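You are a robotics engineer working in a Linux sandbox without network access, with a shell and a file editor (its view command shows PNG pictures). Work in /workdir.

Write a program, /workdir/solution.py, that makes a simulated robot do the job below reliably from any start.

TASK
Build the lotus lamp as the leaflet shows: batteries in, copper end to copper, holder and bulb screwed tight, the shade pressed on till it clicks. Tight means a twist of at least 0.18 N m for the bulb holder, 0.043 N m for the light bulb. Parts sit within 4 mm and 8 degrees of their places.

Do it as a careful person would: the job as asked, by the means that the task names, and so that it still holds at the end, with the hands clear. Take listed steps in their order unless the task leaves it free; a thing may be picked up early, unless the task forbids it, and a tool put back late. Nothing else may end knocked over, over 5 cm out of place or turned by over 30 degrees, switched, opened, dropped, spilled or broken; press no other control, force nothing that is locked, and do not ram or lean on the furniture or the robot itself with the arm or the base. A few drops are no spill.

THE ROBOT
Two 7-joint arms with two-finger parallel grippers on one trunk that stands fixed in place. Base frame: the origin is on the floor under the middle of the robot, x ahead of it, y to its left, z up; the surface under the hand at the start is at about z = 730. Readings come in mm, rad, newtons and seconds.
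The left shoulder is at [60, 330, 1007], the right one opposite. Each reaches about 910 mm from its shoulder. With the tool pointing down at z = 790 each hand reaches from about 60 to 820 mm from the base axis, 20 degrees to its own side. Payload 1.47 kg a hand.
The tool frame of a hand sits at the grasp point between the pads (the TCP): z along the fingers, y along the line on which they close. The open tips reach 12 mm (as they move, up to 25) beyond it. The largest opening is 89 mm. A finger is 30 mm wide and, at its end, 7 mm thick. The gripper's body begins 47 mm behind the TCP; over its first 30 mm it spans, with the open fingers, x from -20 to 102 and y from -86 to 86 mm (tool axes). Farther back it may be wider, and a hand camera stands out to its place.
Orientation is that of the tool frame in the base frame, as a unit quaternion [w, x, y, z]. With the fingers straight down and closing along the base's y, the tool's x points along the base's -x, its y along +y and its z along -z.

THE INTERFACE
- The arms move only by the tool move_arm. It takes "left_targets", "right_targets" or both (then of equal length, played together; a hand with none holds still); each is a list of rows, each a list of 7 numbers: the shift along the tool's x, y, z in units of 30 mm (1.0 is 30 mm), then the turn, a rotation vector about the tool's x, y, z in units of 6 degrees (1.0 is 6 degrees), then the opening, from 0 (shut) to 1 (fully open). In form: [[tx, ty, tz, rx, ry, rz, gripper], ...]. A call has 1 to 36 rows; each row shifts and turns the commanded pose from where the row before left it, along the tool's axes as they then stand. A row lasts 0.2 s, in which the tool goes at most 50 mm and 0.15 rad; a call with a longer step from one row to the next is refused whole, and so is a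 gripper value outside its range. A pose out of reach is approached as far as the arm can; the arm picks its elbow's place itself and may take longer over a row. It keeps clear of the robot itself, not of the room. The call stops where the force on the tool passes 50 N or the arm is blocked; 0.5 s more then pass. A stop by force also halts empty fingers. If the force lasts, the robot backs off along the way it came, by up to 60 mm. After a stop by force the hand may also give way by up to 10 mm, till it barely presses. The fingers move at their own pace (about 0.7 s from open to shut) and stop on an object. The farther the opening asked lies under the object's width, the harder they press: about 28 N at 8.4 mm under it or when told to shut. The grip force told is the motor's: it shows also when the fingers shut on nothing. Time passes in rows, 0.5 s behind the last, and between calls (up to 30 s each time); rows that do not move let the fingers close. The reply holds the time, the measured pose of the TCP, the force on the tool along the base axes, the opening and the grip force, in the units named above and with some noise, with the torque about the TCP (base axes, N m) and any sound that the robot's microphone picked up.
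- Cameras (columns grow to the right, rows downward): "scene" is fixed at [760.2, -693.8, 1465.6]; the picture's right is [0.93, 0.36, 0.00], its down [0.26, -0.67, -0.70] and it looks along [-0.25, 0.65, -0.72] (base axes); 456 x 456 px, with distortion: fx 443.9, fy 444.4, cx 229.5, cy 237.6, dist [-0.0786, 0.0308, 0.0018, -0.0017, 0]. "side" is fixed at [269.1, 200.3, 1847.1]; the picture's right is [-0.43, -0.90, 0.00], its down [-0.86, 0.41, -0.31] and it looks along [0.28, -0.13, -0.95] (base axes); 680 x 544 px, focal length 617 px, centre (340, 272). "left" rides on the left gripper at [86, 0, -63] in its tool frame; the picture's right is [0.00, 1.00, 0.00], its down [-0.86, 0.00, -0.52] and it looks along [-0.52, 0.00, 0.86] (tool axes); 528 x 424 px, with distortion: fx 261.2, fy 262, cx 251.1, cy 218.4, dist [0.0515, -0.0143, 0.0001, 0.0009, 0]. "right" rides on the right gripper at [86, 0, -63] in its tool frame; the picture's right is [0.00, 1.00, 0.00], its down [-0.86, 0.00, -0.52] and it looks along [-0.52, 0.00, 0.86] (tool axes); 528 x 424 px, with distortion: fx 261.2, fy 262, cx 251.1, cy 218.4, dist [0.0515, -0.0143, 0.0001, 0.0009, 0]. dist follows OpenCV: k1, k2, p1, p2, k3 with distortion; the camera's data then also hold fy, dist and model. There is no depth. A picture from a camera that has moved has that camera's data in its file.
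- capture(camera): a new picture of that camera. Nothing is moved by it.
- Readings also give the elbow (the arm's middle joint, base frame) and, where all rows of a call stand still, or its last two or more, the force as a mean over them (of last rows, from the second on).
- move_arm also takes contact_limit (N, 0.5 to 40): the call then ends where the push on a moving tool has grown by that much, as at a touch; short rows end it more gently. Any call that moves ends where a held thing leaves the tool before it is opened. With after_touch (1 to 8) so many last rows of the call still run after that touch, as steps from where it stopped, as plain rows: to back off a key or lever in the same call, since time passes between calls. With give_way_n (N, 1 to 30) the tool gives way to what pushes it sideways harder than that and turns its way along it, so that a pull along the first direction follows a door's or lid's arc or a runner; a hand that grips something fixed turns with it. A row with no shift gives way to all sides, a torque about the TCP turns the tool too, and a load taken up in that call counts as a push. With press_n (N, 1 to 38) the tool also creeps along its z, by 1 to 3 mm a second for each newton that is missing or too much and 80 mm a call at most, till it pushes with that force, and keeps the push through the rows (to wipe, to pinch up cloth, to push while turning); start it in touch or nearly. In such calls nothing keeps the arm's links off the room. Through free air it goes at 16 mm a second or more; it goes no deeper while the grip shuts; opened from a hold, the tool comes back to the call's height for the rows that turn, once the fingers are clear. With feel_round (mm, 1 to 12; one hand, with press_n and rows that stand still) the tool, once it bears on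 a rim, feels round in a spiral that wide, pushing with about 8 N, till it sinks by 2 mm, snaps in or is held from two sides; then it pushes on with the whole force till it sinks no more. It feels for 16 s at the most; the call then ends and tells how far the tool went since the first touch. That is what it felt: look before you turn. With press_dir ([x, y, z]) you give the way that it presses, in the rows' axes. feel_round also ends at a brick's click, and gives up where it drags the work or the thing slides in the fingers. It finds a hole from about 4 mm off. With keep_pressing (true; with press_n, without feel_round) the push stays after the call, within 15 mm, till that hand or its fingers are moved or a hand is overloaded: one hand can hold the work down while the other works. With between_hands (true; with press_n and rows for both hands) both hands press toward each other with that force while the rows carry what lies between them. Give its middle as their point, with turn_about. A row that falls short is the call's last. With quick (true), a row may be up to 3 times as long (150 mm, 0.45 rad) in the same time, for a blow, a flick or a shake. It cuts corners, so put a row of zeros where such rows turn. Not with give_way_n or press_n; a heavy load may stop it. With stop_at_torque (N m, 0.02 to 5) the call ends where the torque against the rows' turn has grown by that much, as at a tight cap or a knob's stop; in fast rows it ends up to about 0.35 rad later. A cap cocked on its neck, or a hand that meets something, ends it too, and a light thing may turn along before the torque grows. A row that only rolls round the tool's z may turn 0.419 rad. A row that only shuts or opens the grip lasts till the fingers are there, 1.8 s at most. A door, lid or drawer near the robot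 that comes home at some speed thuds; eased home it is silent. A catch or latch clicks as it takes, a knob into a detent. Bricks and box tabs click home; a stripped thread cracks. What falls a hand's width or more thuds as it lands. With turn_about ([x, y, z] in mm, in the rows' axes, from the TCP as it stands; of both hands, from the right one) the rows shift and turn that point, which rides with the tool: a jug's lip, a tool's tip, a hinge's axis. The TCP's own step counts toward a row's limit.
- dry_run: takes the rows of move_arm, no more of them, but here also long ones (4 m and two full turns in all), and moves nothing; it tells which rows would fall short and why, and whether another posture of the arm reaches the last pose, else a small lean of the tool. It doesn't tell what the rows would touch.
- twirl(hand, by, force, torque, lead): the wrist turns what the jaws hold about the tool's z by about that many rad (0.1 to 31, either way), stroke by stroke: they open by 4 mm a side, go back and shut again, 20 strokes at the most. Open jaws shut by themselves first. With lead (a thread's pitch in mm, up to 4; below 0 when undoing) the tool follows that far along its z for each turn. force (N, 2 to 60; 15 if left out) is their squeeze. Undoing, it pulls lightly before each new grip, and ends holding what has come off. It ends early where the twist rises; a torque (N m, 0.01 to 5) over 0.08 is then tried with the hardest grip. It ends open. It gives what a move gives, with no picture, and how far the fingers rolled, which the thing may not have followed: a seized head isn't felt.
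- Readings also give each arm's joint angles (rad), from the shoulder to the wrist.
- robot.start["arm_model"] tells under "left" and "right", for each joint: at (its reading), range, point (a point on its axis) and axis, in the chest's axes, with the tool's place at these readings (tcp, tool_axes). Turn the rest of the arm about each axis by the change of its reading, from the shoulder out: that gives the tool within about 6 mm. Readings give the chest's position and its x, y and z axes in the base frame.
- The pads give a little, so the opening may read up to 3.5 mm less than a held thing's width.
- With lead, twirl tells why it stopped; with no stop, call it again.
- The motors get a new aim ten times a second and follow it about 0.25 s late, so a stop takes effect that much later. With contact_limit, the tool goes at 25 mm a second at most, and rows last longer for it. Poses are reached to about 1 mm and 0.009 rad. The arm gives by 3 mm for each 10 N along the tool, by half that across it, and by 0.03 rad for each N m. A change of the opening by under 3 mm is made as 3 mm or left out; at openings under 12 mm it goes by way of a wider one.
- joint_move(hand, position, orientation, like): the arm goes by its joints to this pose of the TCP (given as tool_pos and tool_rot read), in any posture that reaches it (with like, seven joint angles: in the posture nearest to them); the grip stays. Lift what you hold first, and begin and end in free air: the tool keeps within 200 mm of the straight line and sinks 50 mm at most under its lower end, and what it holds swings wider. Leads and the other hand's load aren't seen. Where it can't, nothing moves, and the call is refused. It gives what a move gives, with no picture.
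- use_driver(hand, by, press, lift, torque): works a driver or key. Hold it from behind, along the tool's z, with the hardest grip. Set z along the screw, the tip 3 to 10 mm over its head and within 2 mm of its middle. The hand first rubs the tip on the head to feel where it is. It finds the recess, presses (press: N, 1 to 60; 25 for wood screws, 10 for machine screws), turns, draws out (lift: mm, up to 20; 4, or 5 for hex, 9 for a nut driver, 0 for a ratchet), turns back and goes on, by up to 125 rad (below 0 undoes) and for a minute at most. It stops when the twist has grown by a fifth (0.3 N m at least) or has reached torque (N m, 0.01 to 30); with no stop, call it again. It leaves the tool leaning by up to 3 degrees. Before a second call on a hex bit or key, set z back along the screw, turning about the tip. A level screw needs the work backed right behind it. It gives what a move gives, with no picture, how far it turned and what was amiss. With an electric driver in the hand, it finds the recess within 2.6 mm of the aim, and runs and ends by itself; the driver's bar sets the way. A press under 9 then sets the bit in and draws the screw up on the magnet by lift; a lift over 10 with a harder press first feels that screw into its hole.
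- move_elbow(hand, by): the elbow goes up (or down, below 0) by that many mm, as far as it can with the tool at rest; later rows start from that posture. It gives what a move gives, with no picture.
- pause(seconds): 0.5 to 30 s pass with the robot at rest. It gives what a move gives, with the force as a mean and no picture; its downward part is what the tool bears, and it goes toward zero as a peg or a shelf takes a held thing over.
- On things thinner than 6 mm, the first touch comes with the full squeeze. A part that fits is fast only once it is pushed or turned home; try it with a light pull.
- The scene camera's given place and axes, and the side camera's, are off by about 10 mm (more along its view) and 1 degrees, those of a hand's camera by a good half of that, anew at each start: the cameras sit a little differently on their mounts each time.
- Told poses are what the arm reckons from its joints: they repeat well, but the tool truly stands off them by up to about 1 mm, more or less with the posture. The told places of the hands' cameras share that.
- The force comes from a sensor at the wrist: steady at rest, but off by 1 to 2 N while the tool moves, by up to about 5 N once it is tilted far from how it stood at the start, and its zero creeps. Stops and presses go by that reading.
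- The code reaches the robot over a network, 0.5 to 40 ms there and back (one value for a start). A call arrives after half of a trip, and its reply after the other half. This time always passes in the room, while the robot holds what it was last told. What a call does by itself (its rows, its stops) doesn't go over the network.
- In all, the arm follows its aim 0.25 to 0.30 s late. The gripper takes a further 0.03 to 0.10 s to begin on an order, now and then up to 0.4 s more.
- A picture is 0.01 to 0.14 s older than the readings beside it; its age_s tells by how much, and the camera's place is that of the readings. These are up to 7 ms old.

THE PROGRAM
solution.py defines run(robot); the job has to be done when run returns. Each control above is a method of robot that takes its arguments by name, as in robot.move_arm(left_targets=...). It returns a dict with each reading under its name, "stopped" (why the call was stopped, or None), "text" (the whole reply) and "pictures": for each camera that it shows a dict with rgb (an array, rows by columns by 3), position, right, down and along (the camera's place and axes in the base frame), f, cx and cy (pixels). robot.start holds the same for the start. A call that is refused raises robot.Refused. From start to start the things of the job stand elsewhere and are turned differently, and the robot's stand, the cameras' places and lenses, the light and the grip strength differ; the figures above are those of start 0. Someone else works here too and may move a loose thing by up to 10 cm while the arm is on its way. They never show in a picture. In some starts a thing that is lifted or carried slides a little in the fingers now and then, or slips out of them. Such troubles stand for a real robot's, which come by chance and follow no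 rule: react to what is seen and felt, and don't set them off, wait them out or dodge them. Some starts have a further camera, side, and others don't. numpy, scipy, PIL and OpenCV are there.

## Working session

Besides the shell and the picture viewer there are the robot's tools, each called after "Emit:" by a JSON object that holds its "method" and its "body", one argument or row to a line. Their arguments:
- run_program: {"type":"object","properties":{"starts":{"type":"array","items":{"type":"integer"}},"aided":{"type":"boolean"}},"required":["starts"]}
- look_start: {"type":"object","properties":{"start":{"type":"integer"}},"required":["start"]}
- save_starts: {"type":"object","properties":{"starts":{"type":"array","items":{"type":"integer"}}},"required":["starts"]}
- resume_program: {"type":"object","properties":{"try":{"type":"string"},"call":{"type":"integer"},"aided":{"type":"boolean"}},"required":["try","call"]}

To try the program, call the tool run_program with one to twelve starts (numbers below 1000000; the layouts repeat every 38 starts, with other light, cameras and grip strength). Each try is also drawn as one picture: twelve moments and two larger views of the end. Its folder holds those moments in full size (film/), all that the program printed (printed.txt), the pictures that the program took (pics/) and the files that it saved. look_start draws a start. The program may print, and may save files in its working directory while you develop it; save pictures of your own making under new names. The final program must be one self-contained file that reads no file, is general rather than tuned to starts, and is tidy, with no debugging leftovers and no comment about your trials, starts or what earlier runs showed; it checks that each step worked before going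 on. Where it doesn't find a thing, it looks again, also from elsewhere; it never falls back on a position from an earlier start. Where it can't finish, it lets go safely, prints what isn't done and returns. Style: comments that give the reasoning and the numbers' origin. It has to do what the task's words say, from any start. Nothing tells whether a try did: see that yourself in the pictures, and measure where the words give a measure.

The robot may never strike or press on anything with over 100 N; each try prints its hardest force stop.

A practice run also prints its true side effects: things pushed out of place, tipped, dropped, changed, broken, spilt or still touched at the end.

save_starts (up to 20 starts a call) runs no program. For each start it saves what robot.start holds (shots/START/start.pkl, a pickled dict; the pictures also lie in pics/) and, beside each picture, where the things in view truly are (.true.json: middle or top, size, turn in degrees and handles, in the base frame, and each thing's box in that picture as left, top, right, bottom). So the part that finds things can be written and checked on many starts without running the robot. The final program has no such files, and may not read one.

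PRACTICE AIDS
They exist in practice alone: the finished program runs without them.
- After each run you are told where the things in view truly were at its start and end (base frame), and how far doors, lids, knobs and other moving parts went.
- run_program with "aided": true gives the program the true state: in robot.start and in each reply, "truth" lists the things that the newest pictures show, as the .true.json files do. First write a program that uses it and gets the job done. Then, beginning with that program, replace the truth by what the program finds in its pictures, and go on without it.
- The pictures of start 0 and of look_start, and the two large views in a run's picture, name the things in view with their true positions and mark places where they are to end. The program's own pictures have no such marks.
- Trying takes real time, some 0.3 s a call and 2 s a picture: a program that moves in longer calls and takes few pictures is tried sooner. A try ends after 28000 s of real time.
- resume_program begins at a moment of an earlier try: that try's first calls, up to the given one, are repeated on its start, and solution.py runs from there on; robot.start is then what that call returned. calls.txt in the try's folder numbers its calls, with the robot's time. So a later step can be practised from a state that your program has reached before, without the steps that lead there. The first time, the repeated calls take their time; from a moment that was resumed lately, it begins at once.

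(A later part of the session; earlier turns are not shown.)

```bash
cd /workdir && ls src && wc -l src/* && cat src/i_bench.py
```

```text
a_base.py
b_arm.py
c_view.py
d_fit.py
dbg.py
e_parts.py
f_map.py
g_lamp.py
h_plan.py
i_bench.py
j_job.py
    83 src/a_base.py
   292 src/b_arm.py
    63 src/c_view.py
   237 src/d_fit.py
    94 src/dbg.py
    98 src/e_parts.py
   224 src/f_map.py
   137 src/g_lamp.py
   164 src/h_plan.py
   352 src/i_bench.py
   531 src/j_job.py
  2275 total

# ---------------------------------------------------------------- looking, fetching and putting down

# Big and strongly coloured parts are sought first, so that their ground is ruled out for the plain ones.
SUPPLY = {COVER: 1, LARGE: 1, MEDIUM: 1, LEAF: 2, CALYX: 1, SHADE: 1, BATTERY: 2, HOLDER: 1, CROWN: 1,
          SLEEVE: 3, SMALL: 1, BULB: 1, SPACER: 2, STAND: 1}

# Where a hand's camera goes to see its half of the table: x, distance from the middle, yaw and lean.
# The wide spread of yaws is what tells how the camera sits on the hand.
LOOKOUTS = [(540, 430, -45, 15), (540, 240, 30, 15), (600, 200, -10, 52), (530, 30, 45, 25),
            (720, 40, 10, 38), (720, 240, -25, 31), (680, 260, 0, 0), (700, 450, 25, 31)]


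class Bench:
    """What is known of the table, and the two arms at it: one works, the other watches the lamp."""

    def __init__(self, robot):
        self.arms = [Arm(robot, "left"), Arm(robot, "right")]
        self.lamp = self.leaflet = self.map = None
        self.loose, self.refuted = [], []
        self.missed = []                                # failed tries at the next part: its place, the tool's axes
        self.worker, self.skew = None, np.zeros(3)      # skew: how far the watcher sees the lamp off the worker's view
        self.held = None                                # the arm and its part, with the part's frame in the tool's
        self.origin = None                              # that part as it lay
        self.placed = None                              # a part let go but not yet checked, with its seat on the lamp
        self.doubted = False                            # that part has not been seen there at the first look

    def other(self, arm):
        return self.arms[1 - self.arms.index(arm)]

    def holds(self, arm):
        return self.held is not None and self.held[0] is arm

    def nearest(self, point):
        return min(self.arms, key=lambda arm: arm.distance(point))

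    def ground(self, points):
        on_foot = np.linalg.norm(points[..., :2] - self.lamp.frame[:2, 3], axis=-1) < FOOT.radius + 1
        return np.where(on_foot, self.lamp.frame[2, 3] + FOOT.height, self.map.ground(points))

    def room(self, arm, without=None, lamp=None):
        # The leaflet's marks don't reach to its edges, so they are spread by 45 mm in its plane.
        leaflet = [self.leaflet + [0.5 * z, y, z] for y in (-45, 0, 45) for z in (-45, 0, 45)]
        clouds = [thing.cloud for thing in self.loose if thing is not without]
        clouds += [self.other(arm).cloud(), self.lamp.cloud if lamp is None else lamp]
        return Room(self.ground, clouds + leaflet)

    def survey(self):
        """Looks over the whole table from above the lamp's height and finds the lamp and the loose parts."""
        self.worker, views, marks = None, [], []
        for arm in self.arms:
            arm.rest()
        for arm in self.arms:
            taken = []
            for x, y, yaw, lean in LOOKOUTS:
                eye = np.array([x, 85 + y * arm.sign, 0.0])
                rot = tool(arm.heading(eye) + yaw * arm.sign, lean)
                arm.move(pose([*(eye - rot @ CAMERA)[:2], TABLE + 325], rot), gap=FULL_GAP)
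                taken.append(arm.look())
            arm.rest()
            if self.leaflet is None:
                arm.mount, seen = calibrate(taken)
                marks.append(seen)
                say("  mount", arm.mount)  # DBG
            for view in taken:
                view.correct(arm.mount)
            views += taken
        if self.leaflet is None:
            self.leaflet = leaflet_marks(np.vstack(marks))
        lamp = self.lamp or self.find_lamp(views)
        lamp.locate(sorted(views, key=lambda view: np.linalg.norm(view.eye - lamp.frame[:3, 3]))[:4])
        self.lamp = lamp
        for view in views:
            view.hide(lamp.cloud[lamp.body[:, 2] > 40])
        self.map = Map(views, self.leaflet)
        self.map.free &= ~self.map.footprint(lamp.cloud[lamp.body[:, 2] < 40], 2)
        used = [part.kind for part in lamp.parts + [self.placed] if part]
        self.loose = [thing for kind, count in SUPPLY.items() if count > used.count(kind)
                      for thing in self.map.find(kind, count - used.count(kind), self.refuted)]
        for thing in self.loose: say("  ", thing.kind.name, thing.centre, thing.frame[:3, 2], thing.why)  # DBG

    def find_lamp(self, views):
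        for foot in Map(views, self.leaflet).find(FOOT, 1):
            lamp = Lamp(pose([*foot.centre[:2], TABLE]))
            lamp.frame = lamp.search(sorted(views, key=lambda view: np.linalg.norm(view.eye - foot.centre))[:4])[1]
            return lamp
        raise Trouble("the lamp's foot is not to be seen")

    def travel(self, arm, goal, gap=None, then=()):
        """Takes the hand to the goal by a clear way, after which it can also reach the poses in then."""
        boxes, bare, lamp = gripper_boxes(max(arm.gap, gap or 0)), gripper_boxes(gap or arm.gap), self.lamp.cloud
        if self.holds(arm):
            cloud = self.held[1].cloud
            boxes = np.concatenate([boxes, [[cloud.min(0), cloud.max(0)]]])

        def spares_lamp(route, margin):
            """As in a grasp, the hand's generous boxes may graze it by 3 mm. The forearm keeps the margin."""
            spaces = [np.linalg.norm(lamp[::9, None] - line, axis=2).min() for line in arm.sweep([*route, *then])]
            if min(spaces) < 75: say("      forearm", round(spaces[0]), round(min(spaces)), round(spaces[-1]), arm.joints.round(), arm.foreseen.round())  # DBG
            clear = all(box_distance(hand, bare, lamp) > -3.5 for hand in arm.path(route, 15))  # DBG
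            if not clear: say("      refused", [each[:3, 3].round() for each in route])  # DBG
            return (min(spaces) > min(margin, spaces[0] - 3)
                    and all(box_distance(hand, bare, lamp) > -3.5 for hand in arm.path(route, 15)))

        # The forearm reaches 55 mm from its middle line.
        for attempt, margin in enumerate((75, 58, 55)):
            routes = self.room(arm).routes(arm, goal, boxes, self.holds(arm))
            for route in itertools.islice((route for route in routes if spares_lamp(route, margin)), 4):
                if arm.can_reach(*route, *then):
                    return checked(arm, route, gap)  # DBG
                    return arm.move(*route, gap=gap)
            say("    NO ROUTE", arm.side, goal[:3, 3], arm.joints)  # DBG
            # The elbow may have wandered into a corner of its range, or the other arm may be in the way.
            if attempt == 0:
                arm.rest()
            elif not self.holds(self.other(arm)):
                self.other(arm).rest(28)
        raise Trouble(f"the {arm.side} hand cannot get there")

    def make_way(self, arm, point):
        """Takes the other arm away if it is low or near the point, unless it has to watch the lamp there."""
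        other = self.other(arm)
        if np.linalg.norm((other.pose - self.post(other))[:3, 3]) < 25 and self.lamp.count(BATTERY) == 2 \
                and (point[1] - self.lamp.frame[1, 3]) * other.sign < 20:
            return
        if other.pose[2, 3] < TABLE + 320 or np.linalg.norm(other.pose[:2, 3] - point[:2]) < 290:
            other.rest(28 * (other.distance(point) < 450))

    def look_at(self, arm, point, distance, along=UP):
        self.make_way(arm, point)
        if arm.wound_up:
            say("    wound up", arm.side, arm.joints.round())  # DBG
            arm.rest()
        # The lamp must not hide the point, unless it is a point of the lamp.
        beside = np.linalg.norm(point[:2] - self.lamp.frame[:2, 3]) > FOOT.radius
        screen = self.lamp.cloud[beside & (self.lamp.body[:, 2] > 45)]
        hands = self.room(arm).viewpoints(arm, point, distance, screen, along)
        if hands is None:
            raise Trouble(f"the {arm.side} hand finds no place to look from")
        views = []
        for hand in sorted(hands, key=lambda hand: np.linalg.norm(hand[:3, 3] - arm.pose[:3, 3])):
            self.travel(arm, hand, FULL_GAP)
            views.append(arm.look())
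        return views

    def measure_lamp(self, arm):
        """Finds the lamp with this arm's own camera, whose errors its later moves share."""
        views = self.look_at(arm, carry(self.lamp.frame, UP * 0.65 * self.lamp.top), 190 + 0.35 * self.lamp.top)
        if self.lamp.locate(views) > 25:
            return self.measure_lamp(arm)
        return views

    def post(self, arm):
        """Where an arm stands to watch the lamp: clear of the other hand, with the foot and the top in its picture."""
        return pose(self.lamp.frame[:3, 3] + [0, 215 * arm.sign, 330], tool(90 * arm.sign, -20))

    def take_over(self, arm):
        """Makes this arm the one that works at the lamp, and the other its watcher."""
        if self.worker is not arm:
            self.worker, self.skew = None, np.zeros(3)
            self.to_post(self.other(arm))
            self.measure_lamp(arm)
            self.worker = arm
            if self.align_watcher() > 8:
                raise Trouble("the two cameras disagree on where the lamp stands")

    def align_watcher(self):
        """Takes what the watcher now sees of the lamp for its known place; tells by how much that differed."""
        seen = self.lamp.match(self.lamp.frame, [self.watch()], 5.0, (30, 30, 2, 0.03, 0.03, 5))[1]
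        change = (seen - self.lamp.frame)[:3, 3]
        self.skew = self.skew + change
        say("    skew", self.skew)  # DBG
        return np.linalg.norm(change)

    def to_post(self, arm):
        if np.linalg.norm((arm.pose - self.post(arm))[:3, 3]) > 25:
            self.travel(arm, self.post(arm), FULL_GAP)

    def watch(self):
        """The watcher's picture, without what the working hand covers."""
        self.to_post(self.other(self.worker))
        view = self.other(self.worker).look()
        view.eye = view.eye - self.skew
        view.hide_hand(self.worker.pose, self.worker.gap)
        return view

    def inspect(self, arm, thing):
        """Corrects the thing's frame from two close pictures, and two more if it is tipped and shows badly."""
        kind, distance = thing.kind, 165 + thing.kind.radius / 2
        views = self.look_at(arm, thing.centre, distance)
        frame, score = best_fit(kind, thing.frame, views, 0.78)
        if 0.3 < score < 0.72 and abs(frame[2, 2]) < 0.95:
            say("    weak", round(score, 2), frame[:3, 2])  # DBG
            views += self.look_at(arm, thing.centre, distance, frame[:3, 2])
            frame, score = best_fit(kind, frame, views, 0.78)
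        say("    inspect", round(score, 2), carry(frame, kind.shape.middle), frame[:3, 2], carry(frame, kind.shape.middle) - thing.centre)  # DBG
        draw(kind.shape, frame, views, "inspect " + kind.name)  # DBG
        if score < 0.5:
            self.refuted.append(thing.centre)
            raise Trouble(f"the {kind.name} is not where it was seen")
        thing.frame = frame

    def misses(self, thing):
        return [rot for place, rot in self.missed if np.linalg.norm(place - thing.centre) < 25]

    def plan_grasp(self, arm, thing, suits, fall=0):
        """The best grasp that suits what is to be done with the part, as (cost, hand, width), or None."""
        for grasp in itertools.islice(self.room(arm, thing).grasps(arm, thing, fall, self.misses(thing)), 80):
            if suits(arm, inverse(grasp[1]) @ upright_in(grasp[1], thing)):
                return grasp
        return None

    def fetch(self, kind, suits, fall=0):
        """Takes up a part of the kind, in a way for which suits(arm, the part's frame in the tool's) holds."""
        things, stand = [thing for thing in self.loose if thing.kind is kind], self.lamp.frame[:3, 3]
        if not things:
            raise Trouble(f"no {kind.name} is to be seen")
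        # Of like parts the one nearest to the lamp goes first, before leaves and petals spread toward it.
        thing = min(things, key=lambda thing: (len(self.misses(thing)), np.linalg.norm(thing.centre - stand)))
        watched = kind is not BATTERY
        arm = self.nearest(thing.centre if watched else stand)
        self.missed.append((thing.centre, np.eye(3)))       # it counts as missed till it is in the fingers
        if watched:
            self.take_over(arm)
        self.inspect(arm, thing)
        grasp = self.plan_grasp(arm, thing, suits, fall)
        if grasp is None or grasp[0] > 30:
            self.to_post(arm)       # out of the other hand's way
            second = self.plan_grasp(self.other(arm), thing, suits, fall)
            say("    other arm", grasp and grasp[0], second and second[0])  # DBG
            if second and (grasp is None or second[0] + 12 < grasp[0]):
                arm = self.other(arm)
                if watched:
                    self.take_over(arm)
                self.inspect(arm, thing)
                grasp = self.plan_grasp(arm, thing, suits, fall)
        if grasp is None:
            raise Trouble(f"there is no way to grip the {kind.name}")
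        say("    cost", round(grasp[0], 1))  # DBG
        self.grip(arm, thing, *grasp[1:])
        self.loose.remove(thing)
        arm.move(arm.drawn_in(shifted(arm.command, UP * 25)), step=15)
        arm.move(arm.drawn_in(shifted(arm.command, UP * 45)))
        return arm

    def grip(self, arm, thing, hand, width):
        kind = thing.kind
        thing.frame = upright_in(hand, thing)
        grip = inverse(thing.frame) @ hand  # DBG
        say("    grasp", arm.side, hand[:3, 3], hand[:3, 2], round(arm.roll(hand)), "in part", grip[:3, 3], grip[:3, 2])  # DBG
        self.missed.append((thing.centre, hand[:3, :3]))
        self.travel(arm, hand @ pose([0, 0, -45]), width + 9, [hand])
        # Someone may have moved it meanwhile, so it is looked at once more from right above.
        last = arm.look()
        # That picture also shares the arm's error at the grasp. It tells little along its line of sight.
        before, axes = thing.centre, turn(swing(UP, unit(last.eye - thing.centre)))
        thing.frame = fit(kind.shape, thing.frame, [last], 3.0, (2, 2, 0.3, 0.7, 0.7, 0.7), axes)
        score = agreement(kind.shape, thing.frame, [last])
        say("    last look", round(score, 2), thing.centre - before)  # DBG
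        draw(kind.shape, thing.frame, [last], "last")  # DBG
        if score < 0.3:
            raise Trouble(f"the {kind.name} has moved")
        hand = shifted(hand, thing.centre - before)
        arm.move(hand @ pose([0, 0, -20]))
        if arm.touch(hand, 4):
            say("    touched", round((inverse(arm.pose) @ hand)[2, 3], 1))  # DBG
            # Between petals the fingers go deeper once they have been narrowed.
            arm.fingers(width + 3.5)
            arm.touch(hand, 4, 1.5)
            say("    then", round((inverse(arm.pose) @ hand)[2, 3], 1), arm.force)  # DBG
            if (inverse(arm.pose) @ hand)[2, 3] > 5:
                raise Trouble(f"the fingers met something beside the {kind.name}")
        arm.fingers(0)
        say("    gap", arm.gap, arm.squeeze, arm.force)  # DBG
        if not -4 < arm.gap - width < 3:
            raise Trouble(f"the fingers did not close on the {kind.name}")
        # The pads centre the part and turn its axis along them.
        frame = inverse(arm.pose) @ thing.frame
        axis, middle = frame[:3, 2], carry(frame, UP * np.mean(kind.grips[0][1:]))
        frame = pose(middle * [1, 0, 1], turn(swing(axis, unit(axis * [1, 0, 1])))) @ shifted(frame, -middle)
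        self.held, self.origin = (arm, Thing(kind, frame)), thing

    def check_grip(self, views, least=0.0):
        """Measures how the part sits in the fingers, since it may have slid; a slide under least mm is ignored."""
        arm, part = self.held
        guess, closing = arm.pose @ part.frame, arm.pose[:3, 1]
        across = unit(np.cross(closing, guess[:3, 2]))
        axes = np.c_[across, closing, np.cross(across, closing)]
        pivot, frame, score = carry(guess, UP * np.mean(part.kind.grips[0][1:])), guess, -1.0
        # Between the pads it can only slide, and turn about the line on which they close.
        for by in (0, 9, -9, 18, -18, 30, -30):
            start = pose(pivot, turn(closing * by)) @ shifted(guess, -pivot)
            found = fit(part.kind.shape, start, views, 4.0, (3, 0.5, 3, 1.5, 8, 8), axes)
            agreed = agreement(part.kind.shape, found, views)
            if agreed > score + 0.07:
                frame, score = found, agreed
            if score > 0.6:
                break
        say("    in hand", round(score, 2), (carry(frame, part.kind.shape.middle) - carry(guess, part.kind.shape.middle)) @ axes, turn_vector(frame[:3, :3] @ guess[:3, :3].T) @ axes, arm.gap)  # DBG
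        draw(part.kind.shape, frame, views, "in hand")  # DBG
        if arm.gap < 5 or score < 0.25:
            raise Trouble(f"the {part.kind.name} is not in the fingers as it was taken")
        if np.linalg.norm(Thing(part.kind, frame).cloud - self.carried().cloud, axis=1).max() > least:
            say("    ACCEPTED")  # DBG
            part.frame = inverse(arm.pose) @ frame

    def carried(self):
        arm, part = self.held
        return Thing(part.kind, arm.pose @ part.frame)

    def let_go(self, arm, room=8):
        arm.fingers(min(arm.gap + room, FULL_GAP))
        self.held = None

    def rise(self, arm):
        """Lifts the hand clear; near the lamp straight up, till the fingers and their load are above it."""
        lowest = min(arm.pose[2, 3] - 25, self.carried().cloud[:, 2].min() if self.held else np.inf)
        near = np.linalg.norm((arm.pose - self.lamp.frame)[:2, 3]) < 110
        lift = (self.lamp.frame[2, 3] + self.lamp.top + 12 if near else TABLE + 70) - lowest
        if lift > 0:
            goal = shifted(arm.command, UP * lift)
            arm.move(goal if near and arm.stretch(goal) < 640 else arm.drawn_in(goal), step=25)

    def put_back(self):
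        """Sets the part in the fingers down where it came from."""
        arm, part = self.held
        arm.fingers(0)
        if arm.gap > 5:
            self.rise(arm)
            hand = self.origin.frame @ inverse(part.frame)
            self.travel(arm, arm.drawn_in(shifted(hand, UP * 70)), then=[hand])
            arm.move(shifted(hand, UP * 15))
            arm.touch(shifted(hand, -UP), 4)
        self.let_go(arm)

    def clear_hands(self):
        """Brings both hands to rest, empty, from wherever a step has left them."""
        if self.held:
            try:
                self.put_back()
            except Trouble as trouble:
                print(f"Setting a part down: {trouble}.")
                arm = self.held[0]
                arm.touch(shifted(arm.command, UP * (TABLE - self.carried().cloud[:, 2].min())), 4)
                self.let_go(arm)
        for arm in sorted(self.arms, key=lambda arm: -arm.pose[2, 3]):
            if arm.squeeze > 5:
                self.let_go(arm)
            if self.lamp:
                self.rise(arm)
            arm.rest()
```

```bash
cd /workdir && cat src/h_plan.py
```

```text
# ---------------------------------------------------------------- planning

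def box_distance(hand, boxes, points):
    """How far the points keep from the boxes of a hand at this pose, 40 at most; below 0 if one is inside."""
    local = (points - hand[:3, 3]) @ hand[:3, :3]
    local = local[((local > boxes[:, 0].min(0) - 40) & (local < boxes[:, 1].max(0) + 40)).all(1), None]
    return np.maximum(boxes[:, 0] - local, local - boxes[:, 1]).max(2).min(initial=40)


class Room:
    """What an arm has to keep clear of: the ground, and points on everything that stands on it."""

    def __init__(self, ground, clouds):
        self.ground, self.points = ground, np.vstack(clouds)
        tall = self.points[:, 2] > TABLE + 100
        self.tall, self.low = self.points[tall][::3], self.points[~tall][::7]

    def headroom(self, hand, boxes):
        points = carry(hand, np.vstack([corners(box) for box in boxes]))
        return (points[:, 2] - self.ground(points)).min()

    def wrist_room(self, arm, hand):
        """How far the wrist of a leaning hand keeps from the ground and the parts on it."""
        body = arm.wrist_body(hand)
        parts = np.linalg.norm(self.low[:, None] - body, axis=2).min() if body[:, 2].min() < TABLE + 180 else np.inf
        return min(parts, body[:, 2].min() - BOARD) - 40

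    def clearance(self, arm, hand, boxes):
        forearm = np.linalg.norm(self.tall[:, None] - arm.forearm(hand), axis=2).min(initial=100) - 60
        return min(box_distance(hand, boxes, self.points), forearm, self.wrist_room(arm, hand))

    def routes(self, arm, goal, boxes, laden):
        """Ways for the hand to get to the goal, the clearest and shortest first. A load is best carried low."""
        start, routes = arm.command, [[goal]]
        way = (goal - start)[:3, 3]
        if laden and way[2] > 60:
            routes += [[shifted(goal, -way * [short, short, 1]), goal] for short in (0, 0.3, 0.6)]
        for height in (860, 940, 1010, 1070, 1120):
            if height > min(start[2, 3], goal[2, 3]):
                up, over = arm.raised(start, height), arm.raised(goal, height)
                heading = arm.heading(start[:3, 3] + goal[:3, 3] - arm.shoulder)
                near = pose([*(arm.shoulder + 400 * level(heading))[:2], height], tool(heading))
                routes += [[up, goal], [over, goal], [up, over, goal], [up, near, over, goal]]
                if height == 1070 and self.clearance(arm, goal, boxes) < 20:      # a tight place is entered sideways
                    besides = [goal @ pose([0, side, 0]) for side in (100, -100)]
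                    routes += [[up, arm.raised(beside, height), beside, goal] for beside in besides]

        def cost(route):
            total = 0
            for hand in arm.path(route, 30):
                space = min(self.clearance(arm, hand, boxes), self.headroom(hand, boxes))
                total += 1 + max(0, 35 - space) ** 2 / 25 + 200 * (space < 3) + min(arm.strain(hand) / 5, 30)
                total += laden * max(0, hand[2, 3] - start[2, 3]) / 40
            return total

        return sorted(routes, key=cost)

    def viewpoints(self, arm, point, distance, screen, along):
        """Two poses from which the camera sees the point past the screen's points, about 50 degrees apart; or None.

        They look as nearly along the given line as the arm can, if need be from a little farther off.
        """
        sight = turn([0, 8 - CAMERA_TILT, 0]) @ UP      # 8 degrees off the camera's axis, away from the fingers
        boxes, options = gripper_boxes(FULL_GAP), []
        for aside, lean, sides, back in itertools.product(range(-105, 106, 35), range(-25, 56, 20),
                                                          ((-25, 25), (-42, 2), (-2, 42)), (0, 40, 90)):
            yaw = arm.heading(point) + aside
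            rots = [turn(level(yaw) * side) @ tool(yaw, lean) for side in sides]
            slant = np.degrees(np.arccos(min(abs(along @ rot @ sight) for rot in rots)))
            hands = [pose(point - rot @ (CAMERA + (distance + back) * sight), rot) for rot in rots]
            options.append((slant + abs(aside) / 8 + back / 3, hands))
        for _, hands in sorted(options, key=lambda option: option[0]):
            if all(arm.strain(hand) < 6 and self.clearance(arm, hand, boxes) > 20 and self.headroom(hand, boxes) > 20
                   and (np.linalg.norm(np.cross(screen - point, hand[:3, :3] @ sight), axis=1) > 22).all()
                   for hand in hands):
                return hands
        return None

    def grasps(self, arm, thing, fall=0, missed=()):
        """Ways to take the thing, best first, each as (cost, pose of the hand, width gripped).

        fall is the cost of a grasp with which the hand cannot follow the part down the stem;
        missed are the orientations of grasps that have failed on this thing.
        """
        kind, found = thing.kind, []
        for cost, rot, lean, frame in self.approaches(arm, thing, fall, missed):
            # The costs found below only add, so later approaches cannot beat what is there.
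            while found and found[0][0] <= cost:
                yield found.pop(0)
            options = [option for grip in kind.grips for beside in (0, -5, 5, -10, 10, -13, 13)
                       for option in self.settle(arm, Thing(kind, frame), rot, lean, grip, beside)]
            found += [(cost + more, hand, width) for more, hand, width in sorted(options, key=lambda o: o[0])[:2]]
            found.sort(key=lambda option: option[0])
        yield from found

    @staticmethod
    def approaches(arm, thing, fall, missed):
        """Tool orientations whose pads lie nearly along the thing's axis, with a cost for each, cheapest first."""
        kind, found = thing.kind, []
        # The stem passes behind the hand from a lean of -40 degrees on, and in front of the camera from 60 on.
        leans = [(lean, abs(lean) / 3 + fall) for lean in range(-30, 51, 10)] + [(-40, 12), (-45, 14), (60, 16)]
        if kind.rolls or kind is STEM:
            leans += [(lean, 6 + abs(lean - 90) / 3) for lean in range(75, 121, 15)]
        if kind is BATTERY:     # leaning along it lets the hand pass the stem
            leans = [(90 + lean, abs(lean - 42) / 3) for lean in range(24, 61, 6)]
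        # A leaf is taken across its blades or, less surely, with a corner of each finger in their hollow.
        sides = [side + by for side in range(0, 360, 90) for by in (0, 7, -7)] if kind is LEAF else range(0, 360, 10)
        frames = [thing.frame]
        if kind in (BATTERY, SLEEVE, SPACER):       # either end may point to the camera's side
            frames.append(kind.reversed(thing.frame))
        for frame, side, (lean, cost), twist in itertools.product(frames, sides, leans, (0, 6, -6, 12, -12)):
            rot = frame[:3, :3] @ turn(level(side) * twist) @ tool(side, lean)
            slant = np.degrees(np.arccos(np.clip(-rot[2, 2], -1, 1)))
            if slant < 66 and (twist == 0 or lean < 55):
                hand = pose(carry(frame, UP * kind.grips[0][1]) - 22 * rot[:, 2], rot)
                cost += arm.strain(hand) + abs(twist) + slant / 8 + abs(arm.roll(hand)) / 40
                cost += 25 * along_blades(thing, rot) + 40 * sum(np.trace(rot.T @ old) > 2.8 for old in missed)
                found.append((cost, rot, lean, frame))
        return sorted((entry for entry in found if np.isfinite(entry[0])), key=lambda entry: entry[0])[:400]

    def settle(self, arm, thing, rot, lean, grip, beside):
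        """Sinks the fingers over the thing as deep as they can go; gives that grasp, if it holds."""
        width, low, high = grip
        low = 6 if along_blades(thing, rot) else low        # the height of the blades' roots
        shut, narrow, spread = (gripper_boxes(width + more) for more in (1, 4, 9))
        tip, axis, cloud = fingertip(width), thing.frame[:3, 2], thing.cloud
        line = carry(thing.frame, np.arange(low, high)[:, None] * UP)
        hand = pose(line.mean(0) - rot @ [beside, 0, tip - 12], rot)
        # A part that seems sunk into its board shows that the board is lower than thought.
        sunk = np.clip(self.ground(cloud).min() - cloud[:, 2].min(), 0, 1.5)
        # The fingers' ends keep above the ground on all their way in, also where that crosses a board's edge.
        ends = [(x, side * (width / 2 + out), tip) for x in np.linspace(-15.5, 15.5, 7)
                for side in (1, -1) for out in (0.5, 9)]
        backs = np.arange(0, 30, 0.2)
        way = carry(hand, np.array(ends)) - backs[:, None, None] * rot[:, 2]
        back = backs[(way[..., 2] - self.ground(way)).min(1) < 1.3 - sunk].max(initial=0)
        if lean < 70:
            tips = carry(inverse(thing.frame) @ hand, np.vstack([corners(shut[0]), corners(shut[3])]))
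            back = max(back, (low - tips[:, 2].min()) / -(rot[:, 2] @ axis))
        for more in (0, 1.5, 3, 4.5):
            raised = hand @ pose([0, 0, -back - more])
            x, _, z = carry(inverse(raised), line).T
            held = np.flatnonzero((abs(x) < 14) & (z < tip - (2.5 if abs(lean - 90) < 20 else 0.5)))
            if len(held) < 3:
                return
            own = min(box_distance(raised, boxes, cloud) for boxes in (shut, narrow))
            space = min(self.clearance(arm, raised @ pose([0, 0, -up]), spread) for up in (0, 25, 45))
            if own > -1.6 and space > -3 and self.headroom(raised, spread[6:]) > 8:
                cost = 2.5 * max(0, 8 - len(held)) + abs(x[held].mean()) / 4 + abs(held.mean() - len(line) / 2) / 4
                yield cost + max(0, 8 - space) ** 2 / 2 + 8 * max(0, -own), raised, width
                return


def along_blades(thing, rot):
    return thing.kind is LEAF and abs(rot[:, 1] @ thing.frame[:3, 0]) > 0.5


def upright_in(hand, thing):
    """The thing's frame; of a part with two like ends, the one with which the hand points up by 11 degrees at most."""
    if thing.kind in (SLEEVE, SPACER) and thing.frame[:3, 2] @ (0.2 * hand[:3, 0] - hand[:3, 2]) < 0:
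        return thing.kind.reversed(thing.frame)
    return thing.frame
```

```bash
cd /workdir && sed -n 1,330p src/j_job.py
```

```text
# ---------------------------------------------------------------- the steps of the job

class Job(Bench):
    def steps(self):
        """The leaflet's steps in their order, each as its name, a method and that method's arguments."""
        steps = [("the first battery", self.insert_battery, 1), ("the second battery", self.insert_battery, -1)]
        for kind, seat, yaw in STACK:
            if kind is LARGE:       # it covers these
                steps.append(("checking the leaves' turn", self.trim, LEAF, CALYX))
            if kind is HOLDER:      # it clamps these
                steps.append(("checking the petals' turn", self.trim, LARGE, MEDIUM, SMALL))
            steps.append((f"the {kind.name} at {seat} mm", self.put_on, kind, seat, yaw))
            # The torques asked lie 40 % over those that count as tight; the pitches were measured.
            if kind is HOLDER:
                steps.append(("tightening the bulb holder", self.tighten, kind, seat, 1.25, 0.25))
            if kind is BULB:
                steps.append(("tightening the light bulb", self.tighten, kind, seat, 2.8, 0.06))
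        return steps + [("pressing the shade home", self.press_shade)]

    # ---- the lamp's place

    def best_stand(self):
        """A place for the lamp on the bare table that both hands reach from above, and a turn for the batteries."""
        grid, here = self.map.grid, self.lamp.frame[:3, 3]
        parts = self.map.distances(self.map.footprint(np.vstack([thing.cloud for thing in self.loose] + [grid[0, :1]])))
        boards = self.map.distances(self.map.boards)
        # Each part needs a hand that reaches both it and the lamp. A hand that only watches stands 100 mm nearer.
        reach = np.max([arm.distance(grid) for arm in self.arms], axis=0) - 100
        for thing in (thing for thing in self.loose if thing.kind is not STAND):
            able = [self.nearest(thing.centre)] + [arm for arm in self.arms if arm.distance(thing.centre) < 600]
            reach = np.maximum(reach, np.min([arm.distance(grid) for arm in able], axis=0))
        # Straight down and above the stem, a hand reaches 660 mm; beside the lamp it needs 170 mm to work.
        cost = 0.4 * np.maximum(reach - 560, 0) + 5 * np.maximum(reach - 645, 0) + 0.3 * np.maximum(170 - parts, 0)
        cost += 0.5 * np.maximum(430 - grid[..., 0], 0)
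        for thing in self.loose:        # the more often a part has been missed, the more the lamp gives way to it
            tries = len(self.misses(thing))
            cost += tries ** 2 * np.maximum(155 + 15 * tries - np.linalg.norm(grid - thing.centre, axis=2), 0)
        for space, least in ((parts, 72), (boards, 64), (self.map.distances(~self.map.table), 85)):
            cost += 20 * np.maximum(least - space, 0)
        flat = self.lamp.frame[2, 3] < TABLE + 1
        spot = here
        if not flat or cost[self.map.cells(here)] > cost.min() + (40 if self.lamp.count(BATTERY) else 15):
            # It is carried just above the boards. Its way must not lead nearer to a part than it stands, nor
            # farther than 25 mm over a board, which has brackets for the batteries.
            passable = np.all([space > min(least, space[self.map.cells(here)] - 3)
                               for space, least in ((parts, 64), (boards, 35))], axis=0)
            spots = grid.reshape(-1, 3)[np.argsort(cost, axis=None)[:6000]]
            spot = next((s for s in spots if passable[self.map.cells(np.linspace(here, s, 40))].all()), here)
            spot = spot if not flat or np.linalg.norm((spot - here)[:2]) > 12 else here
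        yaw = bearing(self.lamp.frame[:3, 0])
        if self.lamp.count(BATTERY) < 2:
            # With the cradles across the nearer arm's line, that hand can lean along them from either end.
            off = wrap(self.nearest(spot).heading(spot) + 90 - yaw, 180)
            yaw += off if abs(off) > 20 or spot is not here else 0
        return pose([*spot[:2], TABLE], turn(UP * yaw))

    def stand_lamp(self):
        """Moves the lamp to its best place, if it is not there, by its stem or else by the bulb holder."""
        goal = self.best_stand()
        say("  stand", self.lamp.frame[:3, 3], round(bearing(self.lamp.frame[:3, 0])), "->", goal[:3, 3], round(bearing(goal[:3, 0])))  # DBG
        if np.allclose(goal, self.lamp.frame, atol=[0.05, 0.05, 0.05, 1], rtol=0):
            return
        arm = self.nearest(self.lamp.frame[:3, 3])
        self.measure_lamp(arm)
        goal = self.best_stand()
        handle = next((part for part in self.lamp.parts if part.kind is HOLDER), self.lamp.parts[1])
        room = self.room(arm, lamp=self.lamp.without(handle))
        for _, hand, width in room.grasps(arm, Thing(handle.kind, self.lamp.frame @ handle.frame)):
            end = goal @ inverse(self.lamp.frame) @ hand
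            if abs(hand[:3, 1] @ self.lamp.frame[:3, 2]) < 0.02 and arm.strain(end) < 5:
                break
        else:
            return print("There is no way to grip the lamp, so it stays where it is.")
        say("    grasp", arm.side, hand[:3, 3], hand[:3, 2], round(arm.roll(hand)), round(arm.roll(end)))  # DBG
        self.travel(arm, arm.drawn_in(shifted(hand, UP * 45)), width + 20, [hand, end])
        if self.lamp.locate([arm.look()], 5) > 5:
            raise Trouble("the lamp has been moved")
        if arm.touch(hand, 4):
            raise Trouble("the fingers met something above the lamp")
        arm.fingers(0)
        say("    gap", arm.gap)  # DBG
        if abs(arm.gap - width) > 4:
            raise Trouble("the fingers did not close on the lamp")
        try:
            # The arm sags 4 mm under the lamp's 12 N, which leaves 4 mm above the boards.
            arm.move(shifted(hand, UP * 14), step=5, free=False)
            say("    lifted", arm.force, arm.pose[:3, 3])  # DBG
            arm.move(shifted(end, UP * 14), step=8, free=False)
        finally:
            arm.touch(shifted(arm.command, UP * (end[2, 3] - arm.command[2, 3])), 16, 2)
            self.lamp.frame = arm.command @ inverse(end) @ goal
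            self.lamp.frame = pose([*self.lamp.frame[:2, 3], TABLE], turn(UP * bearing(self.lamp.frame[:3, 0])))
            self.let_go(arm, 20)
            self.rise(arm)

    # ---- batteries

    def cradle_poses(self, arm, part, seat, margin):
        """Hand poses that lay a battery, sitting so in the tool, in its seat: (tipped, level), or None.

        The hand is rolled about the battery, as little as it takes to keep the margin from the stem.
        """
        room, boxes, axis = self.room(arm), gripper_boxes(14), seat[:3, 2]
        stem, across = carry(self.lamp.frame, STEM.cloud), np.cross(axis, UP)
        flat_end = carry(seat, -25 * UP)
        tip = pose(flat_end, turn(9 * across)) @ pose(-flat_end)
        hands = [seat @ pose(rot=turn(UP * spin)) @ inverse(part) for spin in range(0, 360, 3)]
        hands = [hand for hand in hands if hand[2, 2] < 0 and abs(hand[2, 1]) < 0.4]
        for hand in sorted(hands, key=lambda hand: abs(hand[2, 1])):
            both = [shifted(tip @ hand, UP * 8), shifted(hand, UP * 3)]
            behind = shifted(hand, UP * 25 - 40 * unit(hand[:3, 2] * [1, 1, 0]))
            easy = arm.strain(hand) < 15 and arm.stretch(behind) < 636
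            if easy and all(box_distance(each, boxes, stem) > margin and room.headroom(each, boxes) > 0
                            and room.clearance(arm, each, boxes[6:]) > margin + 1 for each in both):
                return tip @ hand, hand
        return None

    def insert_battery(self, side):
        arm = self.nearest(self.lamp.frame[:3, 3])
        if self.placed is None:
            copper = self.lamp.copper_end(side, self.measure_lamp(arm))
            seat = pose([0, side * CRADLE, 21], turn([0, 90 * copper, 0]))
            arm = self.fetch(BATTERY, lambda arm, part: self.cradle_poses(arm, part, self.lamp.frame @ seat, 4.5))
            self.make_way(arm, self.lamp.frame[:3, 3])
            if not any(self.lay_battery(arm, seat) for _ in range(4)):
                raise Trouble("the battery does not go into its cradle")
            # A finger that bears on the foot would jam as it opens. The arm's give takes up 2.5 mm of the lift.
            arm.move(shifted(arm.command, UP * 3.5), free=False)
            self.let_go(arm, 4.5)
            self.placed = Thing(BATTERY, seat)
            self.back_from_cradle(arm)
        seat = self.placed.frame
        views = self.look_at(arm, carry(self.lamp.frame, seat[:3, 3]), 240)
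        self.lamp.locate(views)
        frame, score = best_fit(BATTERY, self.lamp.frame @ seat, views, 0.6)
        off, self.placed = inverse(self.lamp.frame @ seat) @ frame, None
        say("    SEAT battery", round(score, 2), off[:3, 3], off[:3, 2])  # DBG
        draw(BATTERY.shape, frame, views, "seat")  # DBG
        if score < 0.4:
            raise Trouble("the battery is not in its cradle")
        if np.linalg.norm(off[:3, 3]) > 3.5 or off[2, 2] < np.cos(np.radians(6)):
            self.loose.append(Thing(BATTERY, frame))
            raise Askew("the battery does not lie right in its cradle")
        self.lamp.add(BATTERY, seat)

    @staticmethod
    def back_from_cradle(arm):
        """Draws the hand out past the stem; only then may it swerve toward the shoulder."""
        back = -unit(arm.command[:3, 2] * [1, 1, 0])
        arm.move(shifted(arm.command, UP * 18), shifted(arm.command, UP * 22 + back * 28),
                 arm.drawn_in(shifted(arm.command, UP * 45 + back * 95)), step=15)

    def lay_battery(self, arm, seat):
        """The plates leave only 1.6 mm of play, so the flat end goes in first and feels its way to its plate."""
        part = self.held[1]

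        def poses():
            for margin in (4, 3, 2):
                found = self.cradle_poses(arm, part.frame, self.lamp.frame @ seat, margin)
                if found:
                    return found
            raise Trouble("the hand cannot reach the cradle with the battery")

        # The hand comes from behind, where the camera sees the foot past the fingers: first from above the stem.
        for behind, above in ((95, 235), (40, 25)):
            hand = poses()[1]
            back = -unit(hand[:3, 2] * [1, 1, 0])
            if above > 100:
                self.travel(arm, arm.drawn_in(shifted(hand, back * behind + UP * above)))
            else:
                self.travel(arm, arm.drawn_in(shifted(hand, back * 100 + UP * 50)), then=[hand])
                arm.move(shifted(hand, back * behind + UP * above), step=30)
            view = arm.look()
            self.check_grip([view])
            view.hide(self.carried().cloud)
            moved = self.lamp.locate([view])
            draw(self.lamp, self.lamp.frame, [view], "foot")  # DBG
            if moved > 15:
                return False
        tipped, hand = poses()
        plate = -(self.lamp.frame @ seat)[:3, 2]
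        arm.move(shifted(tipped, UP * 20 - plate * 4), step=15)
        arm.touch(shifted(tipped, UP * 8 - plate * 4), 5, 2)
        if arm.stopped: say("    stopped above the cradle", arm.pose[:3, 3] - tipped[:3, 3])  # DBG
        arm.touch(shifted(arm.command, plate * 6.5), 4, 0.8)
        along = plate * ((arm.pose - tipped)[:3, 3] @ plate - 0.7)
        say("    slid", bool(arm.stopped), (arm.pose - tipped)[:3, 3] @ plate, arm.force)  # DBG
        arm.move(shifted(hand, along + UP * 8), step=2, free=False)
        arm.touch(shifted(hand, along - UP), 6, 1.5)
        high = (arm.pose - hand)[2, 3]
        say("    lowered", round(high, 1), arm.force, "roll", round(np.degrees(np.arcsin(hand[2, 1]))))  # DBG
        if high > 4.5:
            self.back_from_cradle(arm)
        return high <= 4.5

    # ---- the parts on the stem

    @staticmethod
    def rim(kind):
        """The height at which a part's underside meets what it goes onto: the holder's neck or the stem's top."""
        return 249 if kind in (BULB, SHADE) else STEM_TOP

    @staticmethod
    def release(kind):
        """How far the fingers open to let a part go. Round the crown, the inner petals leave little room."""
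        return 4.5 if kind is CROWN else 8

    def placing(self, arm, kind, part, seat, yaw, reserve):
        """The part's frame on the lamp, in that of its equal turns which is best for the hand, or None.

        With reserve, room is left for a part that comes to sit a little otherwise in the fingers than planned.
        """
        boxes = np.concatenate([gripper_boxes(kind.grips[0][0] + more) for more in (0, 4)])
        watcher, room = hand_cloud(self.post(self.other(arm))), self.room(arm)
        options = []
        for spin in np.arange(0, 360, kind.period or 10):
            target = pose(UP * seat, turn(UP * (yaw + spin - 90)))
            hand = self.lamp.frame @ target @ inverse(part)
            high = shifted(hand, UP * (self.lamp.top + 15 - seat))
            # With the camera's side toward the watcher, the watcher sees the part between the fingers.
            cost = arm.strain(high) + abs(wrap(split(hand[:3, :3])[1] + 90 * arm.sign)) / 15
            options.append((cost + 2 * (40 - box_distance(high, boxes, watcher)), hand, target))
        for cost, hand, target in sorted(options, key=lambda option: option[0])[:6]:
            entered = shifted(hand, UP * max(0, self.rim(kind) - 7 - seat - 6 * (kind is SHADE)))
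            if (cost < (55 if reserve else 120) and box_distance(entered, boxes, self.lamp.cloud) > reserve - 0.5
                    and room.wrist_room(arm, entered) > 15 + 15 * reserve):
                return target
        return None

    def put_on(self, kind, seat, yaw):
        if self.placed is None:
            self.bring(kind, seat, yaw)
        self.check_seat(kind, self.placed.frame)

    def bring(self, kind, seat, yaw):
        """Fetches a part and lets it go on the lamp."""
        # An upright hand meets the stem's top with the part at 170. What slides on from there may turn as it lands.
        fall = max(0, 170 - seat) / (2 if kind.period else 4)
        arm = self.fetch(kind, lambda arm, part: self.placing(arm, kind, part, seat, yaw, True) is not None, fall)
        part = self.held[1]
        for each in self.arms:
            each.heard = ""
        # How it was taken is known better than pictures tell it, so at first only a clear slide counts.
        for least in (4.5, 4.5, 0, 0, 0):
            target = self.placing(arm, kind, part.frame, seat, yaw, False)
            if target is None:
                raise Trouble(f"the hand cannot reach the lamp with the {kind.name}")
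            # It rises to the lamp's height well beside it, in case the lamp has been moved.
            hover = shifted(self.lamp.frame @ target @ inverse(part.frame), UP * (self.lamp.top + 15 - seat))
            onward = [hover, shifted(hover, -UP * 35)]
            besides = [arm.drawn_in(shifted(hover, 130 * level(way * arm.sign))) for way in (68, 110, 150, 190)]
            beside = max(besides, key=lambda hand: min(20, box_distance(hand, gripper_boxes(arm.gap), self.lamp.cloud)))
            self.travel(arm, beside, then=onward)
            self.to_post(self.other(arm))
            self.travel(arm, hover, then=onward[1:])
            views = [self.watch(), arm.look()]
            if self.find_lamp_past(views[0]) < 15:
                self.check_grip(views, least)
                if self.thread(arm, target):
                    break
        else:
            raise Trouble(f"the {kind.name} does not go onto the lamp")
        self.let_go(arm, self.release(kind))
        self.placed, self.doubted = Thing(kind, target), False
        self.rise(arm)

    def find_lamp_past(self, view, least=1.5):
        """Follows the lamp in the watcher's picture, past the carried part; tells how far it has moved."""
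        clear = view.clear.copy()
        if self.held:
            view.hide(self.carried().cloud)
        moved = self.lamp.locate([view], least)
        draw(self.lamp, self.lamp.frame, [view], "watch")  # DBG
        view.clear = clear
        return moved

    def thread(self, arm, target):
        """Lowers the carried part onto the lamp as far as the hand can follow; true if it is on."""
        part, seat = self.held[1], target[2, 3]
        hand, rim = self.lamp.frame @ target @ inverse(part.frame), self.rim(part.kind)

        def height():
            return self.carried().frame[2, 3] - self.lamp.frame[2, 3]

        boxes = np.concatenate([gripper_boxes(arm.gap + more) for more in (0, self.release(part.kind))])
        room, lowest = self.room(arm), rim - 7
        # Below the thread it is let go 3 mm short: pressed on the part beneath, it could drag that round.
        while lowest > seat + (4 if seat < 200 else -1):
            deeper = shifted(hand, UP * (lowest - 2 - seat))
            if min(box_distance(deeper, boxes, room.points), room.headroom(deeper, boxes) - 5,
                   room.wrist_room(arm, deeper) - 20) <= 0:
                break
            lowest -= 2
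        arm.move(shifted(hand, UP * (np.flatnonzero(self.lamp.girth).max() + 5 - seat)), step=15)
        free, home = arm.force, seat + PROUD.get(part.kind, 0) + 2.5
        for goal in (max(lowest, rim - 12), lowest, lowest):
            if height() < goal + 1.5:
                continue
            stopped = arm.touch(shifted(arm.command, UP * (goal - height())), 7, 5)
            say("    going to", goal, stopped, round(height(), 1), arm.force - free)  # DBG
            # A part may catch on the top or where the thread ends, at 210. Lower down, feeling would drag the lamp.
            if stopped and height() > max(home, 195):
                before = arm.pose  # DBG
                arm.press(8, feel_round=3.5)
                say("    FELT", round(height(), 1), (arm.pose - before)[:3, 3], arm.stopped[25:80], arm.force - free)  # DBG
            if height() > rim - 3.5 or (stopped and height() < home):
                break
            # Hand and lamp together give about 0.3 mm for each newton sideways; that much is taken off.
            arm.command = shifted(arm.command, 0.3 * (arm.force - free) * [1, 1, 0])
        # Only if the lamp still stands under the part has the way down been the stem's.
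        self.find_lamp_past(self.watch(), 3)
        beside = np.linalg.norm((self.carried().frame - self.lamp.frame)[:2, 3])
        say("    down to", round(height(), 1), "beside", (self.carried().frame - self.lamp.frame)[:2, 3])  # DBG
        # A part that has stuck on the thread is cocked and would stay there.
        if height() < min(rim - 3.5, max(home + 6, lowest + 3, 200)) and beside < 6:
            return True
        self.rise(arm)
        return False

    def both_views(self):
        self.take_over(self.worker or self.nearest(self.lamp.frame[:3, 3]))
        return [self.watch(), self.worker.look()]

    def measure_part(self, kind, target):
        """How a part on the lamp stands, in the lamp's frame, and its agreement with both hands' pictures."""
        views = self.both_views()
        score, frame = 0.0, self.lamp.frame @ target
        # It may have turned as it fell, or have stopped short.
        guesses = [frame @ pose(rot=turn(UP * by)) for by in np.arange(0, kind.period or 1, 12)]
```

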